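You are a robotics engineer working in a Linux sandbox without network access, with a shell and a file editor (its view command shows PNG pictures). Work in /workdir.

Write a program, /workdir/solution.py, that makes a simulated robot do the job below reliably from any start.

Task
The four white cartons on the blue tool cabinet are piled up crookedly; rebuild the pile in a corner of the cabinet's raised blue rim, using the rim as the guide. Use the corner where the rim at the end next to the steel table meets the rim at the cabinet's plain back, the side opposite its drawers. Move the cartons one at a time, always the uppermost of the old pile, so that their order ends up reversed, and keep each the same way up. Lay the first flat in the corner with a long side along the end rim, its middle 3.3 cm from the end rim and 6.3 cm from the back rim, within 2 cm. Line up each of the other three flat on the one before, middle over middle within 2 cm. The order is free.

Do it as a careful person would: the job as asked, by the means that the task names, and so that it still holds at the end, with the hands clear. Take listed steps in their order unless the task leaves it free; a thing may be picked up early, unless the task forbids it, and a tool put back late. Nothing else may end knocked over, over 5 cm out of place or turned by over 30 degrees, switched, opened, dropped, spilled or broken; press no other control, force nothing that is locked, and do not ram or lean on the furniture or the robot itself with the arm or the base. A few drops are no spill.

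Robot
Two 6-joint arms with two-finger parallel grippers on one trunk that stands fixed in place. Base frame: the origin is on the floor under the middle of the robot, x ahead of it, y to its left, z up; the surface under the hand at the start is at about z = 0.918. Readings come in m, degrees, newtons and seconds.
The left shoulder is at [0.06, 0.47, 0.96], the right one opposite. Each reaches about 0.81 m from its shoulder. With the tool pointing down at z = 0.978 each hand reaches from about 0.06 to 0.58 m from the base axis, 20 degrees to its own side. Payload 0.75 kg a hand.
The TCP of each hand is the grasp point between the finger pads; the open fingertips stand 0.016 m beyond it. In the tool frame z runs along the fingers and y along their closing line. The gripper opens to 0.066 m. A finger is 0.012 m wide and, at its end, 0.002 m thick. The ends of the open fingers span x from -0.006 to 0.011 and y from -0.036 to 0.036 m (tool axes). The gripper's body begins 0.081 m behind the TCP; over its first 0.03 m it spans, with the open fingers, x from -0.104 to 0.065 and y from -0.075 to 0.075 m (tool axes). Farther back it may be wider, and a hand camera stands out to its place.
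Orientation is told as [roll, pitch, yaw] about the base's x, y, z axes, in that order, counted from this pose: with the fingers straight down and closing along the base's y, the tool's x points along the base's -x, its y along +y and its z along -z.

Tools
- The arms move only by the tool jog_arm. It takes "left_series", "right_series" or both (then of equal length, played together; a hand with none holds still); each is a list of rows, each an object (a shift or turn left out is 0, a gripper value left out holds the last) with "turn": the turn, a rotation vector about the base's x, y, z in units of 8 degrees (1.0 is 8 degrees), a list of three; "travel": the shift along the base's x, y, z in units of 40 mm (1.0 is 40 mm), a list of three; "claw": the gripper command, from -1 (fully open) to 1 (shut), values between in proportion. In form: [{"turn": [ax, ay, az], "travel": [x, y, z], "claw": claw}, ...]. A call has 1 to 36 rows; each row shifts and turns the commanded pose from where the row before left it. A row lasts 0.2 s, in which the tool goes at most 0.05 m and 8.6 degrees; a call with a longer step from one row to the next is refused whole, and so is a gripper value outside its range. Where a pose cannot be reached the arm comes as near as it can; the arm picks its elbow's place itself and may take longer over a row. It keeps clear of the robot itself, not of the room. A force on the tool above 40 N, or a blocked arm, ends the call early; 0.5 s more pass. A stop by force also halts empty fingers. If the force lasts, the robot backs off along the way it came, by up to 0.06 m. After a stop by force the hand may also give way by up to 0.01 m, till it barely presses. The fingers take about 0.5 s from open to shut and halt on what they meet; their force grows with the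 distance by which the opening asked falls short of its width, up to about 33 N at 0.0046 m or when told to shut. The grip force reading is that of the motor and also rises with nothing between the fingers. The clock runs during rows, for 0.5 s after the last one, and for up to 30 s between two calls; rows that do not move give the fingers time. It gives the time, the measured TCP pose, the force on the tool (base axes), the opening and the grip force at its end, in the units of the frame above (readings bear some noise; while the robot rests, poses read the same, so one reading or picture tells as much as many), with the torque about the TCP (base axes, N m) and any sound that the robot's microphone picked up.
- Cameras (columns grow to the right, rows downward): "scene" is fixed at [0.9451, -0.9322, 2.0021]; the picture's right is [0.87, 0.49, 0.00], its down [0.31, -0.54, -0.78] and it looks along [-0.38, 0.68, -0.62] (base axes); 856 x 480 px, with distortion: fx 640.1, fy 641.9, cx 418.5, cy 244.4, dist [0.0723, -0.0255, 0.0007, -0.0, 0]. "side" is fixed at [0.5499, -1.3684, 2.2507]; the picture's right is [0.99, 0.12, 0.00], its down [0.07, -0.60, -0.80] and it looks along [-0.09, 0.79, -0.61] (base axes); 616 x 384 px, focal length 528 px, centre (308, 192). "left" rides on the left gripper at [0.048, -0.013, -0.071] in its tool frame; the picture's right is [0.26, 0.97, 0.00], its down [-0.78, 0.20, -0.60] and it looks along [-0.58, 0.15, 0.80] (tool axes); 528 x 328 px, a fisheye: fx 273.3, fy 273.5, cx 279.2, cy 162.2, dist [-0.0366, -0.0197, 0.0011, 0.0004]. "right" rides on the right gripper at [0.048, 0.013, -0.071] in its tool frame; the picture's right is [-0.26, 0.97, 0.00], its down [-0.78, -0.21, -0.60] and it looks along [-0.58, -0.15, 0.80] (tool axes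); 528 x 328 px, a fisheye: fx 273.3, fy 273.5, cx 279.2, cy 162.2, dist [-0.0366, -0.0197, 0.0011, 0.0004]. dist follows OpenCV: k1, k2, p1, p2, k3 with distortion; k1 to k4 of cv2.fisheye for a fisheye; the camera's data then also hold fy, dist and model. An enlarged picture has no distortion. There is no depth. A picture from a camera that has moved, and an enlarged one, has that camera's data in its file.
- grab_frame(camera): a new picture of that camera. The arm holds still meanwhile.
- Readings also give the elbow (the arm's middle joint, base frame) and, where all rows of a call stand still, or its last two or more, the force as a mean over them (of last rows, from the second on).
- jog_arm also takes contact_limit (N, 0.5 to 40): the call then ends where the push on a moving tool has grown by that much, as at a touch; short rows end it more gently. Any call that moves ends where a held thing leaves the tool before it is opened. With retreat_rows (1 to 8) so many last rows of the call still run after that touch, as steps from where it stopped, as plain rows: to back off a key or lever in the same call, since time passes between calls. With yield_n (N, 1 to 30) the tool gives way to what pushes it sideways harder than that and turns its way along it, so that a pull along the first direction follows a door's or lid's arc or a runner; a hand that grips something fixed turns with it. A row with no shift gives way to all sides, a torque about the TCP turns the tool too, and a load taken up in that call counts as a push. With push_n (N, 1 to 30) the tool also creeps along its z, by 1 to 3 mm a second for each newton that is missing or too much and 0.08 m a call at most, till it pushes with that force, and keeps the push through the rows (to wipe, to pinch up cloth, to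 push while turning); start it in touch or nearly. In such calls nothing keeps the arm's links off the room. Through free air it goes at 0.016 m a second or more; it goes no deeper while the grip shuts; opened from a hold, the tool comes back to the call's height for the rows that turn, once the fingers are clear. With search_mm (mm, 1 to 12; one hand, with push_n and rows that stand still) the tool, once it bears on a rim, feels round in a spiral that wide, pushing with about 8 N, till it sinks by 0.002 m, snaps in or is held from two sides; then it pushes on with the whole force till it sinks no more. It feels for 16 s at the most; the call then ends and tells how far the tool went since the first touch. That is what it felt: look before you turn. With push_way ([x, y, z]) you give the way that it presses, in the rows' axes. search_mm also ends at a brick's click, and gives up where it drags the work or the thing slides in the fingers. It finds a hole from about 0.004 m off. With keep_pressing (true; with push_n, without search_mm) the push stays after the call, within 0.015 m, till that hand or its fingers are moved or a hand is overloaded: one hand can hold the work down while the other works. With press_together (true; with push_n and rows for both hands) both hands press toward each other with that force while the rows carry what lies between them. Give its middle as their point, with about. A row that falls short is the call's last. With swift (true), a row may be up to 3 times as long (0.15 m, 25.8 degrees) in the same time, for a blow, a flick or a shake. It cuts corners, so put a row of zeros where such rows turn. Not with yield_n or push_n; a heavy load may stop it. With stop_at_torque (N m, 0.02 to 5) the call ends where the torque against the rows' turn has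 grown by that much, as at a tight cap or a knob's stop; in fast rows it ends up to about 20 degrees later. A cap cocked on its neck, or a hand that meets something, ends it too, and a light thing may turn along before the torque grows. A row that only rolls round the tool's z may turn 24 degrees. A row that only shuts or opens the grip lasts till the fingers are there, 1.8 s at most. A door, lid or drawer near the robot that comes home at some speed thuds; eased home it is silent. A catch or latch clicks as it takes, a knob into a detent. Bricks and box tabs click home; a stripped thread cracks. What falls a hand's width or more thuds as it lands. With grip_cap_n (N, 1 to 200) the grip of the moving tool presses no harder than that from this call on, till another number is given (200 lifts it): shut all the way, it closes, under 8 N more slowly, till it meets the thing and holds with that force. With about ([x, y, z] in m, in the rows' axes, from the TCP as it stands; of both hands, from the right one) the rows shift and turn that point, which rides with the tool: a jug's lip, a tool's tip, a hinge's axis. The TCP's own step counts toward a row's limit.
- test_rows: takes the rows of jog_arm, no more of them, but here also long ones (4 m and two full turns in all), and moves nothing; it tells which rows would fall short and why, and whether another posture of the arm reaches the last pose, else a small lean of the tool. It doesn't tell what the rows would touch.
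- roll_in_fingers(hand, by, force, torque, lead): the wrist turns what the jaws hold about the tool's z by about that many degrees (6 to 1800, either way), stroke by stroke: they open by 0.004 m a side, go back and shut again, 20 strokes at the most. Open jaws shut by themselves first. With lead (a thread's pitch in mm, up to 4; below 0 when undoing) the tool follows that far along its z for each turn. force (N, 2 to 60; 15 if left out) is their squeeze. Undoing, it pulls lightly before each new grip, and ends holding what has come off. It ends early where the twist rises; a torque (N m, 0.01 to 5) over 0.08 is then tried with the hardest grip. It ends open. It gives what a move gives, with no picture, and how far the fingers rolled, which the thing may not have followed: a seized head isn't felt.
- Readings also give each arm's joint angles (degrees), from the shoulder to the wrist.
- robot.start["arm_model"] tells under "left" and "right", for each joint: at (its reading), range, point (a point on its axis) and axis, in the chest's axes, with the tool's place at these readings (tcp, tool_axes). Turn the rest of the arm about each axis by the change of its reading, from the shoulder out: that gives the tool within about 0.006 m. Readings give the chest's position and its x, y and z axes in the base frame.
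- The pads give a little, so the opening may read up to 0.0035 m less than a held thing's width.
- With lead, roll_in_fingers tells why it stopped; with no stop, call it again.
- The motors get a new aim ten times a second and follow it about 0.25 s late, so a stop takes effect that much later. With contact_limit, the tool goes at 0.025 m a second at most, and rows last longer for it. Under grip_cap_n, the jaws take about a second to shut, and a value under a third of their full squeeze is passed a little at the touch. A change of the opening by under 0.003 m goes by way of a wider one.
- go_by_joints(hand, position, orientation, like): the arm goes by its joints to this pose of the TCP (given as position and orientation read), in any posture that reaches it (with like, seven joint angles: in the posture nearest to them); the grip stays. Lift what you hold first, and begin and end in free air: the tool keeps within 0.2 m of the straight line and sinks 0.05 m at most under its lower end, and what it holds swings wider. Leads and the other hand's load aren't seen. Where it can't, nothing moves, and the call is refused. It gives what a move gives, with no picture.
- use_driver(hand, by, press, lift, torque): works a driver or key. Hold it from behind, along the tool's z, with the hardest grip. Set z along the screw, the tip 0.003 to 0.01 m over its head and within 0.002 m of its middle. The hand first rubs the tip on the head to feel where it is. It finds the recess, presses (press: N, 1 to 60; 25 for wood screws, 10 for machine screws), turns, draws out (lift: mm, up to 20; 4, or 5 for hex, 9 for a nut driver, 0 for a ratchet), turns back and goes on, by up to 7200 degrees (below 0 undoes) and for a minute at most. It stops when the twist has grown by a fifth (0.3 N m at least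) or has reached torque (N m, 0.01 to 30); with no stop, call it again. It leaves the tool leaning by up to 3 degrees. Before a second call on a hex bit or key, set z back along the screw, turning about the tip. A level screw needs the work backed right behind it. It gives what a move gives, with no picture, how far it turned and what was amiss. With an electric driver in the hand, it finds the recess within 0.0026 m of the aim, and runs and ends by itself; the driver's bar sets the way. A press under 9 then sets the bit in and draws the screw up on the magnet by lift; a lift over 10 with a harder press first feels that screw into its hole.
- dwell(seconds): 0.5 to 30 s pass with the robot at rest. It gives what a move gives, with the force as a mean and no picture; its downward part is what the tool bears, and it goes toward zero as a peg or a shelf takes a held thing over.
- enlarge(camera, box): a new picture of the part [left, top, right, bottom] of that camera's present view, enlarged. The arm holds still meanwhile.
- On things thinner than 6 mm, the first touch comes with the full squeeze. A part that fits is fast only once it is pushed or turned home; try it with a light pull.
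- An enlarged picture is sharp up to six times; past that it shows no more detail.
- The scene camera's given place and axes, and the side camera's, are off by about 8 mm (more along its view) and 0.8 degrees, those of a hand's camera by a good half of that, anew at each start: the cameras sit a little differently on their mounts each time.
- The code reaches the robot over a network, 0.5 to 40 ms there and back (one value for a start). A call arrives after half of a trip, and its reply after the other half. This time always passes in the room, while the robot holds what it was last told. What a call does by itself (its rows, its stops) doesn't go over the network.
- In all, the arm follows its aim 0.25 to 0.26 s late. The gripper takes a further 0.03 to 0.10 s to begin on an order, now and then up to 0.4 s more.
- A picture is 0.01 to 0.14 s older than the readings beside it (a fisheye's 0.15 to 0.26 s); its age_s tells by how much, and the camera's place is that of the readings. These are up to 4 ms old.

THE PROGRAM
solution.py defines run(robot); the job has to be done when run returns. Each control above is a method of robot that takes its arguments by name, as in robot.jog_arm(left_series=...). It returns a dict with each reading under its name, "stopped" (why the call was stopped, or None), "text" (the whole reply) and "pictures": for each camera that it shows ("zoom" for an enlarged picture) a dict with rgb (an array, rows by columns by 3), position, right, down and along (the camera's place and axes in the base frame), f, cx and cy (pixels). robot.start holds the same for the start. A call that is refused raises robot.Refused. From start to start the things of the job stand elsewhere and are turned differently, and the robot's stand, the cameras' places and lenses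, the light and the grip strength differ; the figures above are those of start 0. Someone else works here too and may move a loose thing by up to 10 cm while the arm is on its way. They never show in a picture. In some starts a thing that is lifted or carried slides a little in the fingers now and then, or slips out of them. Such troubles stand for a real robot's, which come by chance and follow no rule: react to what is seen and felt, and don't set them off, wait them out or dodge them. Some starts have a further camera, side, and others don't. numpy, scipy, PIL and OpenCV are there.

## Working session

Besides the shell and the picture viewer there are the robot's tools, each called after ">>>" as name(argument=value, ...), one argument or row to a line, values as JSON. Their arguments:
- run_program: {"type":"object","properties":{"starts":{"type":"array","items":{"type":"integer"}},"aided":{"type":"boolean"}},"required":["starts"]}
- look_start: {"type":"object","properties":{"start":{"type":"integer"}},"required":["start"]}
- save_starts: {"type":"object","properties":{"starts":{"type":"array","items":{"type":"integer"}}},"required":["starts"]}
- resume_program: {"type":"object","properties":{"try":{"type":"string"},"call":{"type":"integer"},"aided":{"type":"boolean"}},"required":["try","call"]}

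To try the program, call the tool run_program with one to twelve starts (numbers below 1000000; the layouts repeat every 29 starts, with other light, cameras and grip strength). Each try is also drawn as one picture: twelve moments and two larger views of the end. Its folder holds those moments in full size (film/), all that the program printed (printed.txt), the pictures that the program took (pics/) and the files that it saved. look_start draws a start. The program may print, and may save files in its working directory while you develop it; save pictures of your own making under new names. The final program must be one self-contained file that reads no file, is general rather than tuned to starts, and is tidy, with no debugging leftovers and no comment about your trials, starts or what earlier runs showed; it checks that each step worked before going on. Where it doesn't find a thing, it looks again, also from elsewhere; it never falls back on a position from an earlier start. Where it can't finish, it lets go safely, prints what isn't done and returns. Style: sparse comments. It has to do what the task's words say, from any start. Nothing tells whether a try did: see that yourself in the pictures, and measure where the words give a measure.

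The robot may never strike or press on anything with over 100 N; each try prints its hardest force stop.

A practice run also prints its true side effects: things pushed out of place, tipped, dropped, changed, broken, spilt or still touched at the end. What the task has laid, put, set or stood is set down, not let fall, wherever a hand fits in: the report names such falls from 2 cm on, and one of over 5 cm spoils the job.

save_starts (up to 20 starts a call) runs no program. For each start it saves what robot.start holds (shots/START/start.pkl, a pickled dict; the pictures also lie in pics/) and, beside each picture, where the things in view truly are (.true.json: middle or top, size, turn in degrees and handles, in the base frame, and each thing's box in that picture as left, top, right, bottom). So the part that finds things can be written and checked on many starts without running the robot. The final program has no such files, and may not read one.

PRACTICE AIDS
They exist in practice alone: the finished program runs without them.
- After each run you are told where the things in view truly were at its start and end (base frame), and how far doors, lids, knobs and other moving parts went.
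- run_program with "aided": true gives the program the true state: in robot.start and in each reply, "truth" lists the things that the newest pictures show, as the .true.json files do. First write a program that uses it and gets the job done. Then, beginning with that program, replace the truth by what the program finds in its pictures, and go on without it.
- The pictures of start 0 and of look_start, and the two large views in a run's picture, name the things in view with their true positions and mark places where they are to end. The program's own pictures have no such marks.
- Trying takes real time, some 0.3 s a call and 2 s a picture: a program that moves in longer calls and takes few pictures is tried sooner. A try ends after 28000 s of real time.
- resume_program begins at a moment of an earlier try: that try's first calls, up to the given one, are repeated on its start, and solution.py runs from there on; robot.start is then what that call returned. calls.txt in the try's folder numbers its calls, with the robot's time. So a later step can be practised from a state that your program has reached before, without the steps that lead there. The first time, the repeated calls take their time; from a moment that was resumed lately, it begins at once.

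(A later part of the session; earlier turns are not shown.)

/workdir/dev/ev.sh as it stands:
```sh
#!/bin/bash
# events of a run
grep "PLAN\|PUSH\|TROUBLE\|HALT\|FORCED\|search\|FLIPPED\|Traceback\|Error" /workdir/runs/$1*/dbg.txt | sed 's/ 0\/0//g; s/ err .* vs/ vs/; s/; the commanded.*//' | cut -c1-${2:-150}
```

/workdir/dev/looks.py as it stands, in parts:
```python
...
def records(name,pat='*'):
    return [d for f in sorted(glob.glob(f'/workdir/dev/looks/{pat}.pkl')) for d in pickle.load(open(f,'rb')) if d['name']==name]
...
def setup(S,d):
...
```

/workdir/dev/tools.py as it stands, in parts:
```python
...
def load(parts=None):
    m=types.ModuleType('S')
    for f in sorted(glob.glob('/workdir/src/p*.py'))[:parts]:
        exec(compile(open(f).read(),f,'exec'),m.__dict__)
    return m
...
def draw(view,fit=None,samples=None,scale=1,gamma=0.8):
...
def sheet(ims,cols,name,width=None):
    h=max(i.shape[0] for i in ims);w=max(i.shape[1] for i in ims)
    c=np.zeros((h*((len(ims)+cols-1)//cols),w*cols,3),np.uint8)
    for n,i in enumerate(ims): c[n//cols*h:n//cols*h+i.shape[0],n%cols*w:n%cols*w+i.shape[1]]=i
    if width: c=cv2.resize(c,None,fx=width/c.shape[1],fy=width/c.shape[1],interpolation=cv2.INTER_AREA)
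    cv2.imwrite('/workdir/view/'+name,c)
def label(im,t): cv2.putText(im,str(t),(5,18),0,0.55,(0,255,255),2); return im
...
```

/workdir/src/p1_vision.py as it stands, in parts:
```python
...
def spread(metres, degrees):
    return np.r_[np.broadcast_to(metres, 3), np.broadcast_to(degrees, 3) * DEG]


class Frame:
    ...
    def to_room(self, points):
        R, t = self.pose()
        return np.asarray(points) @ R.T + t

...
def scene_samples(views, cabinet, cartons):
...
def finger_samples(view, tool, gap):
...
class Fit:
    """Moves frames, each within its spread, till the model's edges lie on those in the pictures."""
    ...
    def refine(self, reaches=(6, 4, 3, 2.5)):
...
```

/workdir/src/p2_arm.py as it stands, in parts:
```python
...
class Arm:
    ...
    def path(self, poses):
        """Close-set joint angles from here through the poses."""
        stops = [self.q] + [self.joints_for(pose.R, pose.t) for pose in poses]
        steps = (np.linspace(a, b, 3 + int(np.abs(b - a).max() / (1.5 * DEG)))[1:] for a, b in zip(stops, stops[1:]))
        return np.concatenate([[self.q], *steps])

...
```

```bash
cd /workdir; dev/ev.sh 024_start312 170; grep -n "" runs/024_start312/dbg.txt | grep -B14 -A22 -m1 "!! jog" | cut -c1-200
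```

```text
[  6   6.1] PLAN 0.1s #0 left grip 35/0/0/15 from 0.504 0.104 1.030 -5 U to 0.350 -0.009 0.910 -0 U direct
[  9  18.4] PLAN 0.1s #0 left grip 30/0/0/15 from 0.504 0.104 1.030 -5 U to 0.350 -0.009 0.910 -0 U direct
[ 52  66.2] PLAN 0.1s #1 left grip 30/0/0/21 from 0.494 0.110 0.990 16 U to 0.350 -0.009 0.950 -0 U direct
[ 65  86.4] TROUBLE the left arm was stopped in row 7 (left hand): the force on the tool passed its limit at 40 N (the readings are from after the stop)
[ 69  92.7] search 1.9s   
[ 69  92.7] PLAN 0.1s #1 left grip 35/0/0/21 from 0.507 0.112 0.990 18 U to 0.350 -0.009 0.950 -0 U direct
[ 83 114.9] TROUBLE the left arm was stopped in row 8 (left hand): the force on the tool passed its limit at 40 N (the readings are from after the stop)
[ 87 121.4] search 1.8s   
[ 87 121.4] PLAN 0.1s #1 left grip 40/0/0/21 from 0.527 0.121 0.990 19 U to 0.350 -0.009 0.950 -0 U direct
[103 144.9] TROUBLE a carton is not where it was
[107 151.6] search 1.9s   
[107 151.6] PLAN 0.1s #1 left grip 40/0/0/21 from 0.540 0.138 0.990 21 U to 0.350 -0.009 0.950 -0 U direct
[148 195.9] PLAN 0.1s #2 left grip 35/0/0/21 from 0.545 0.129 0.950 169 U to 0.350 -0.009 0.990 180 U direct
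[188 239.5] PLAN 0.1s #3 left grip 45/0/0/21 from 0.531 0.125 0.910 5 U to 0.351 -0.010 1.030 -0 U direct
[207 266.6] TROUBLE the left arm was stopped in row 13 (left hand): the held thing left the tool
[214 274.6] search 40.0s   
[214 274.6] PLAN 0.1s #3 left grip 40/0/0/21 from 0.521 0.115 0.910 2 U to 0.351 -0.010 1.030 -0 U direct
[256 358.8] search 1.3s   
47:[ 52  66.2] confirm 1.1s 99/195 81/116 93/203 84/131 90/121 | 99/127 98/76 91/163 91/108 98/96  
48:[ 52  66.2] PLAN 0.1s #1 left grip 30/0/0/21 from 0.494 0.110 0.990 16 U to 0.350 -0.009 0.950 -0 U direct
49:[ 53  71.5]    follow left by 145 118 85 miss 1.6 -3.6 -1.4 rot 0.2 0.5 -0.0 bend 35 n 2
50:[ 57  72.5]    label 0.74 0.77 U 
51:[ 57  72.5] watch 1.2s 93/64 0/0 99/80 97/41 0/0 | 99/168 81/125 93/199 83/131 95/121 | 99/119 97/84 92/160 96/108 97/96  err 8.5 12.6 -1.3 r -1.3 3.6 2.6  
52:[ 58  75.9]    follow left by 5 9 -27 miss -0.9 -0.6 -2.1 rot 0.0 -0.2 0.1 bend 45 n 1
53:[ 60  76.9] watch 0.1s 97/41 0/0 100/108 92/41 0/0  err 8.9 13.6 -1.5 r -1.2 3.6 2.8  
54:[ 60  76.9]    centred 0.3 mm in 0
55:[ 61  79.3]    follow left by 4 1 -15 miss -2.1 -3.0 11.5 rot -1.5 -0.9 -0.2 bend 47 n 1
56:[ 62  80.7]    follow left by 3 3 0 miss -0.9 -0.4 0.3 rot 0.1 0.2 -0.6 bend 47 n 1
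57:[ 62  80.7]    centred -0.1 mm in 1
58:[ 63  83.2]    follow left by 7 2 -27 miss -2.9 -5.0 23.1 rot -2.2 -2.4 -0.0 bend 51 n 1
59:[ 64  84.5]    follow left by 6 7 0 miss -3.4 -0.9 0.6 rot -0.2 0.6 -0.6 bend 51 n 1
60:[ 64  84.5]    centred 0.0 mm in 1
61:[ 65  86.4] !! jog_arm stopped in row 7 (left hand): the force on the tool passed its limit at 40 N (the readings are from after the stop); the commanded pose is now the measured one | time_s: 86.4
62:[ 65  86.4] TROUBLE the left arm was stopped in row 7 (left hand): the force on the tool passed its limit at 40 N (the readings are from after the stop); the commanded pose is now the measured one
63:[ 65  86.4]    follow left by 6 2 -24 miss -0.9 -8.6 22.4 rot -2.0 -2.1 -0.1 bend 52 n 1
64:[ 66  88.7]    follow left by 0 0 50 miss 0.4 2.8 -5.4 rot 0.9 1.0 0.3 bend 41 n 1
65:[ 67  92.7]    follow left by -366 264 88 miss -0.1 -0.7 16.7 rot -1.1 -1.4 0.0 bend 90 n 1
66:[ 69  92.7] confirm 0.9s 99/256 100/78 95/105 32/67 44/63 | 99/186 98/63 95/82 34/59 54/50  
67:[ 69  92.7] confirm 0.2s 99/257 100/78 96/105 87/66 47/64 | 99/186 98/63 95/82 93/56 53/52  
68:[ 69  92.7] confirm 0.2s 99/257 100/78 96/105 88/66 99/62 | 99/186 98/63 96/82 93/56 97/48  
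69:[ 69  92.7] confirm 0.6s 99/257 100/80 96/105 89/66 99/62 | 99/186 98/64 96/82 93/56 97/48  
70:[ 69  92.7] search 1.9s   
71:[ 69  92.7]   cab 0.510 0.288 0.890 -0.2
72:[ 69  92.7]    0.349 -0.009 0.910 0.1 U  
73:[ 69  92.7]    0.507 0.112 0.990 17.5 U  
74:[ 69  92.7]    0.512 0.107 0.950 161.9 U  
75:[ 69  92.7]    0.503 0.108 0.910 0.8 U  
76:[ 69  92.7] PLAN 0.1s #1 left grip 35/0/0/21 from 0.507 0.112 0.990 18 U to 0.350 -0.009 0.950 -0 U direct
77:[ 70  98.7]    follow left by 353 -265 -112 miss 0.7 0.3 -18.8 rot 1.5 1.5 -0.1 bend 41 n 1
78:[ 74  99.7]    label 0.75 0.76 U 
79:[ 74  99.7] watch 1.2s 96/51 0/0 96/98 100/39 0/0 | 99/169 82/114 94/188 79/127 90/118 | 99/109 100/76 93/153 89/109 100/97  err 8.4 13.7 -2.3 r -1.3 3.4 2.9  
80:[ 75 102.7]    follow left by 9 3 -9 miss -0.9 -1.3 3.0 rot -0.4 -0.2 -0.3 bend 45 n 1
81:[ 77 103.7] watch 0.1s 95/49 0/0 99/102 96/38 0/0  err 8.8 14.0 -2.1 r -1.4 3.5 2.9  
82:[ 78 105.2]    follow left by 2 2 0 miss -1.0 -0.3 -1.9 rot 0.1 -0.1 0.1 bend 45 n 1
83:[ 78 105.2]    centred 0.0 mm in 1
```

```bash
cd /workdir; ls runs/024_start312/pics | grep png | head -40 | tr '\n' ' '; ls runs/024_start312/film | tr '\n' ' '
```

```text
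000_left.png 000_right.png 000_scene.png 000_side.png 004_scene.png 005_side.png 006_zoom.png 008_zoom.png 012_left.png 016_left.png 017_zoom.png 018_zoom.png 021_left.png 029_left.png 034_left.png 038_left.png 039_zoom.png 040_zoom.png 043_left.png 048_left.png 049_zoom.png 050_zoom.png 059_left.png 060_zoom.png 061_zoom.png 062_zoom.png 063_zoom.png 067_left.png 068_zoom.png 069_zoom.png 073_left.png 083_zoom.png 084_zoom.png 088_left.png 089_zoom.png 090_zoom.png 093_left.png 105_zoom.png 106_zoom.png 110_left.png 00_0s.png 01_17s.png 02_34s.png 03_58s.png 04_77s.png 05_105s.png 06_128s.png 07_162s.png 08_195s.png 09_245s.png 10_305s.png 11_359s.png 
```

```bash
cd /workdir; grep -h "calibrate" runs/024_*/dbg.txt | cut -c1-100; sed -n '10,30p;84,92p' runs/024_start312/dbg.txt | cut -c1-170;  grep -n "" runs/024_start312/dbg.txt | sed -n '/\[ 9[0-9]/,/\[126/p' | grep -v "confirm\|label\|0.9[0-9]0" | cut -c1-170 | head -50
```

```text
[  9  18.7] calibrate left 0.97/132 -1.9 0.6 2.4 0.1 0.0 -0.1
[ 46  67.6] calibrate right 0.97/134 -2.6 -4.2 4.3 0.1 -0.2 -0.0
[  9  16.2] calibrate left 0.99/114 11.8 -1.4 -11.4 -0.1 0.2 -0.0
[178 216.2] calibrate right 1.00/120 1.5 -4.4 -6.0 0.0 0.3 0.0
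[  9  18.6] calibrate left 0.98/121 2.5 1.3 -5.2 0.0 -0.3 0.1
[  9  17.7] calibrate left 1.00/121 3.1 -0.1 -3.6 -0.1 0.2 0.2
[  9  20.2] calibrate left 0.99/125 4.4 3.7 -0.2 -0.2 -0.1 -0.3
[  9  21.7] calibrate left 0.98/122 3.9 0.8 -3.1 -0.0 -0.1 -0.4
[ 13  31.1] calibrate right 0.95/124 -0.4 -0.9 -3.0 0.1 0.2 0.2
[  9  19.6] calibrate right 1.00/126 -0.2 0.2 -1.0 -0.4 -0.1 -0.0
[  9  17.5] calibrate right 1.00/124 1.3 -2.2 -1.6 0.1 -0.1 -0.0
[ 96 120.6] calibrate left 1.00/127 -2.0 4.1 -2.3 -0.0 0.2 -0.3
[  9  18.4] calibrate left 0.92/133 -1.7 -5.0 4.9 -0.1 0.1 1.2
[  9  19.5] calibrate left 0.99/131 1.1 -1.0 4.4 0.1 0.2 -0.0
[ 38  92.0] calibrate right 1.00/113 6.5 1.7 -9.8 -0.4 0.0 0.6
[  9  20.6] calibrate right 1.00/118 5.4 2.6 -5.5 -0.0 -0.1 0.2
[ 96 126.7] calibrate left 0.98/138 -7.4 2.9 4.5 -0.4 0.0 0.0
[  9  19.2] calibrate left 0.98/141 -2.7 0.2 9.0 0.3 -0.5 -0.2
[ 46  71.5] calibrate right 1.00/126 1.7 0.0 -0.6 -0.4 0.0 0.1
[  7  17.4]    follow left by 152 -143 14 miss -1.0 1.3 -3.7 rot 0.3 0.9 -0.4 bend 95 n 1
[  9  18.4] calibrate left 0.92/133 -1.7 -5.0 4.9 -0.1 0.1 1.2
[  9  18.4] place_tool 0.2s 82/62 82/76 86/64 85/34 96/38  err 2.2 15.9 0.1 r -0.4 4.5 2.5  
[  9  18.4] PLAN 0.1s #0 left grip 30/0/0/15 from 0.504 0.104 1.030 -5 U to 0.350 -0.009 0.910 -0 U direct
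[ 10  22.1]    follow left by 200 -139 -69 miss -3.2 -0.4 -11.1 rot 0.7 0.4 0.0 bend 40 n 1
[ 14  23.1]    label 0.73 0.76 U 
[ 14  23.1] watch 1.1s 97/58 97/91 0/2 78/18 0/0 | 99/163 82/190 97/106 83/129 84/69 | 96/125 90/154 90/96 98/106 100/47  err 7.4 13.4 -1.8 r -1.2 4.0 2.3  
[ 15  26.0]    follow left by 6 5 -14 miss 3.4 -1.2 -0.5 rot -0.0 -0.0 -0.3 bend 43 n 1
[ 17  27.0] watch 0.1s 95/49 95/100 0/0 0/0 0/0  err 7.9 13.8 -2.0 r -1.3 4.1 2.4  
[ 17  27.0]    centred -1.0 mm in 0
[ 18  28.7]    follow left by 1 -0 -5 miss -1.0 -0.8 -1.5 rot 0.0 0.1 -0.1 bend 44 n 1
[ 19  30.0]    follow left by 1 2 0 miss -0.5 -0.6 0.6 rot 0.1 -0.2 0.0 bend 44 n 1
[ 19  30.0]    centred -0.6 mm in 1
[ 20  31.9]    follow left by 3 -0 -11 miss 1.0 0.8 -0.3 rot 0.0 0.3 0.3 bend 46 n 1
[ 20  31.9]    centred 0.3 mm in 0
[ 21  33.9]    follow left by 2 -0 -9 miss -1.6 0.8 -3.2 rot 0.1 0.4 -0.1 bend 48 n 1
[ 23  34.9] watch 0.1s 99/32 99/110 0/0 0/0 0/0  err 8.1 13.9 -2.1 r -1.3 4.0 2.8  
[ 23  34.9]    centred -0.8 mm in 0
[ 24  36.6] claw 1.0 gap 0.0584
[ 25  38.9]    follow left by 0 0 30 miss 0.5 -0.4 1.1 rot 0.1 0.2 0.1 bend 40 n 1
[ 27  40.0] watch_load 0.2s 100/32 91/98 0/0 0/0 0/0  err 7.8 13.4 -2.5 r -1.4 3.9 2.3  
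[ 79 106.9]    follow left by 2 1 -7 miss 0.7 0.7 2.0 rot -0.1 -0.2 0.0 bend 46 n 1
[ 79 106.9]    centred 0.4 mm in 0
[ 80 109.0]    follow left by 4 1 -14 miss -2.1 -2.6 11.0 rot -1.0 -1.0 -0.2 bend 48 n 1
[ 80 109.0]    centred -1.8 mm in 0
[ 81 111.6]    follow left by 8 2 -26 miss -3.4 -8.4 21.7 rot -2.5 -2.2 -0.6 bend 51 n 1
[ 82 112.9]    follow left by 11 14 0 miss -3.2 -0.9 1.1 rot 0.4 0.4 -0.2 bend 51 n 1
[ 82 112.9]    centred 0.4 mm in 1
[ 83 114.9] !! jog_arm stopped in row 8 (left hand): the force on the tool passed its limit at 40 N (the readings are from after the stop); the commanded pose is now the 
[ 83 114.9] TROUBLE the left arm was stopped in row 8 (left hand): the force on the tool passed its limit at 40 N (the readings are from after the stop); the commanded po
109:[ 92 128.4] watch 1.0s 99/60 0/0 95/101 94/43 0/0 | 98/186 85/98 93/190 75/117 94/120 | 100/128 99/62 92/150 85/103 98/97  err 8.8 13.8 -3.5 r -1.6 3.3 3.1  
110:[ 93 131.3]    follow left by 11 5 -10 miss 0.5 0.3 -2.7 rot 0.2 0.1 -0.0 bend 46 n 1
111:[ 95 132.3] watch 0.1s 100/51 0/0 99/110 99/27 0/0  err 8.7 14.1 -3.3 r -1.7 3.3 3.3  
112:[ 95 132.3]    centred 0.2 mm in 0
113:[ 96 134.0]    follow left by 1 0 -3 miss -0.8 0.6 1.7 rot -0.1 -0.1 -0.0 bend 47 n 1
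114:[ 96 134.0]    centred 1.0 mm in 0
115:[ 97 136.1]    follow left by 5 2 -14 miss -1.6 -3.7 11.0 rot -1.4 -1.5 -0.2 bend 49 n 1
116:[ 98 137.4]    follow left by 3 4 0 miss -0.4 0.0 0.4 rot 0.0 0.1 -0.1 bend 49 n 1
117:[ 98 137.4]    centred 0.2 mm in 1
118:[ 99 140.0]    follow left by 9 3 -26 miss -4.0 -7.2 22.7 rot -2.2 -2.1 -0.5 bend 51 n 1
119:[100 141.3]    follow left by 6 8 0 miss -0.6 0.4 1.3 rot 0.2 0.5 -0.1 bend 51 n 1
120:[100 141.3]    centred 0.7 mm in 1
121:[101 143.9]    follow left by 8 3 -24 miss 5.0 4.8 -13.8 rot 1.6 0.9 0.8 bend 53 n 1
122:[103 144.9] TROUBLE a carton is not where it was
123:[103 144.9] watch FAIL 0.2s 0/0 0/0 100/2 0/0 0/0  err 9.1 15.4 -3.1 r -1.8 3.1 3.8  
124:[104 147.4]    follow left by 0 0 50 miss 0.6 4.5 -8.7 rot 1.0 1.6 0.1 bend 45 n 1
125:[105 151.6]    follow left by -409 236 129 miss 1.3 0.4 10.8 rot -0.7 -0.6 0.6 bend 91 n 1
130:[107 151.6] search 1.9s   
131:[107 151.6]   cab 0.510 0.288 0.890 -0.2
137:[108 157.8]    follow left by 381 -243 -106 miss 0.1 -1.3 -14.1 rot 1.1 0.6 -0.7 bend 43 n 1
139:[112 158.8] watch 1.1s 100/61 0/0 94/90 97/28 0/0 | 97/185 79/81 88/191 82/138 98/126 | 99/147 100/49 92/152 89/113 98/91  err 8.5 13.6 -3.5 r -1.7 3.1 3.0  
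140:[113 161.7]    follow left by 9 5 -14 miss -1.1 -0.5 -4.7 rot 0.2 0.1 -0.0 bend 47 n 1
141:[115 162.7] watch 0.1s 99/53 0/0 99/115 99/35 0/0  err 8.7 13.8 -3.0 r -1.7 3.2 3.3  
142:[115 162.7]    centred 0.2 mm in 0
143:[116 165.0]    follow left by 5 2 -14 miss -2.2 -4.7 11.5 rot -1.1 -1.4 -0.3 bend 48 n 1
144:[117 166.3]    follow left by 4 6 0 miss -1.6 -0.8 0.6 rot 0.0 -0.0 -0.2 bend 48 n 1
145:[117 166.3]    centred -0.2 mm in 1
146:[118 168.9]    follow left by 9 3 -27 miss 3.1 7.4 -10.9 rot 1.0 1.4 0.6 bend 52 n 1
147:[120 169.9] watch 0.3s 100/27 0/0 88/91 86/36 0/0  err 4.6 10.0 -3.6 r -1.6 2.7 5.1  
148:[120 169.9]    centred -0.2 mm in 0
149:[121 171.7] claw 1.0 gap 0.0582
150:[122 173.8]    follow left by 0 0 30 miss 0.1 0.5 -3.5 rot 0.2 0.1 0.0 bend 47 n 1
151:[126 174.9] watch_load 0.8s 94/35 0/0 85/87 69/41 0/0 | 51/172 45/83 69/149 80/186 74/125 | 41/144 59/50 89/107 91/161 98/91  err 5.1 10.0 -2.4 r -2.0 3.3 4.8  
```

```bash
cd /workdir; ./py dev/mk_looks.py 024_start312; cat > dev/_a.py <<'EOF'
import sys; sys.path.insert(0,'/workdir')
from dev.looks import *
S=load(); ims=[]
R=records('watch','024_start312'); print([d['call'] for d in R])
for d in R:
    if d['call'] not in (16,22,60,77,103,124): continue
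    sc,arm,c,v=setup(S,d); c.R,c.t=d['after']; arm.tool.R,arm.tool.t=d['tool_after']
    f=S.Fit(lambda:S.scene_samples([v],sc.cabinet,sc.cartons),{c:S.spread(0.0001,0.01)}).refine((3,2.5))
    v.hidden[:]=0
    f.matches+=[(s,np.zeros(len(s.uv))) for s in S.finger_samples(v,arm.tool,arm.gap)]
    ims.append(label(draw(v,f,scale=1.5,gamma=0.6),d['call']))
    print(d['call'],'carton axes in tool, y:',fmt(arm.tool.R.T@c.R[:,1]*57.3),'pad off %.1f'%((arm.tool.to_room(S.PAD)-c.t)@c.R[:,1]*1000),'height %.1f'%((arm.tool.to_room(S.PAD)-c.t)[2]*1000-20),'gap',arm.gap)
sheet(ims,2,'s.png')
EOF
./py dev/_a.py
```

```text
024_start312 43 256 257
[12, 17, 23, 48, 55, 60, 72, 77, 90, 95, 103, 110, 115, 120, 144, 151, 156, 162, 184, 191, 197, 202, 217, 222, 228, 250]
60 carton axes in tool, y:   -0.2   57.3    0.3 pad off 0.3 height 8.7 gap 0.0659
77 carton axes in tool, y:   -0.3   57.3   -0.3 pad off -1.4 height 15.3 gap 0.0659
103 carton axes in tool, y:   -2.8   57.2   -0.4 pad off 4.5 height -34.6 gap 0.0659
```

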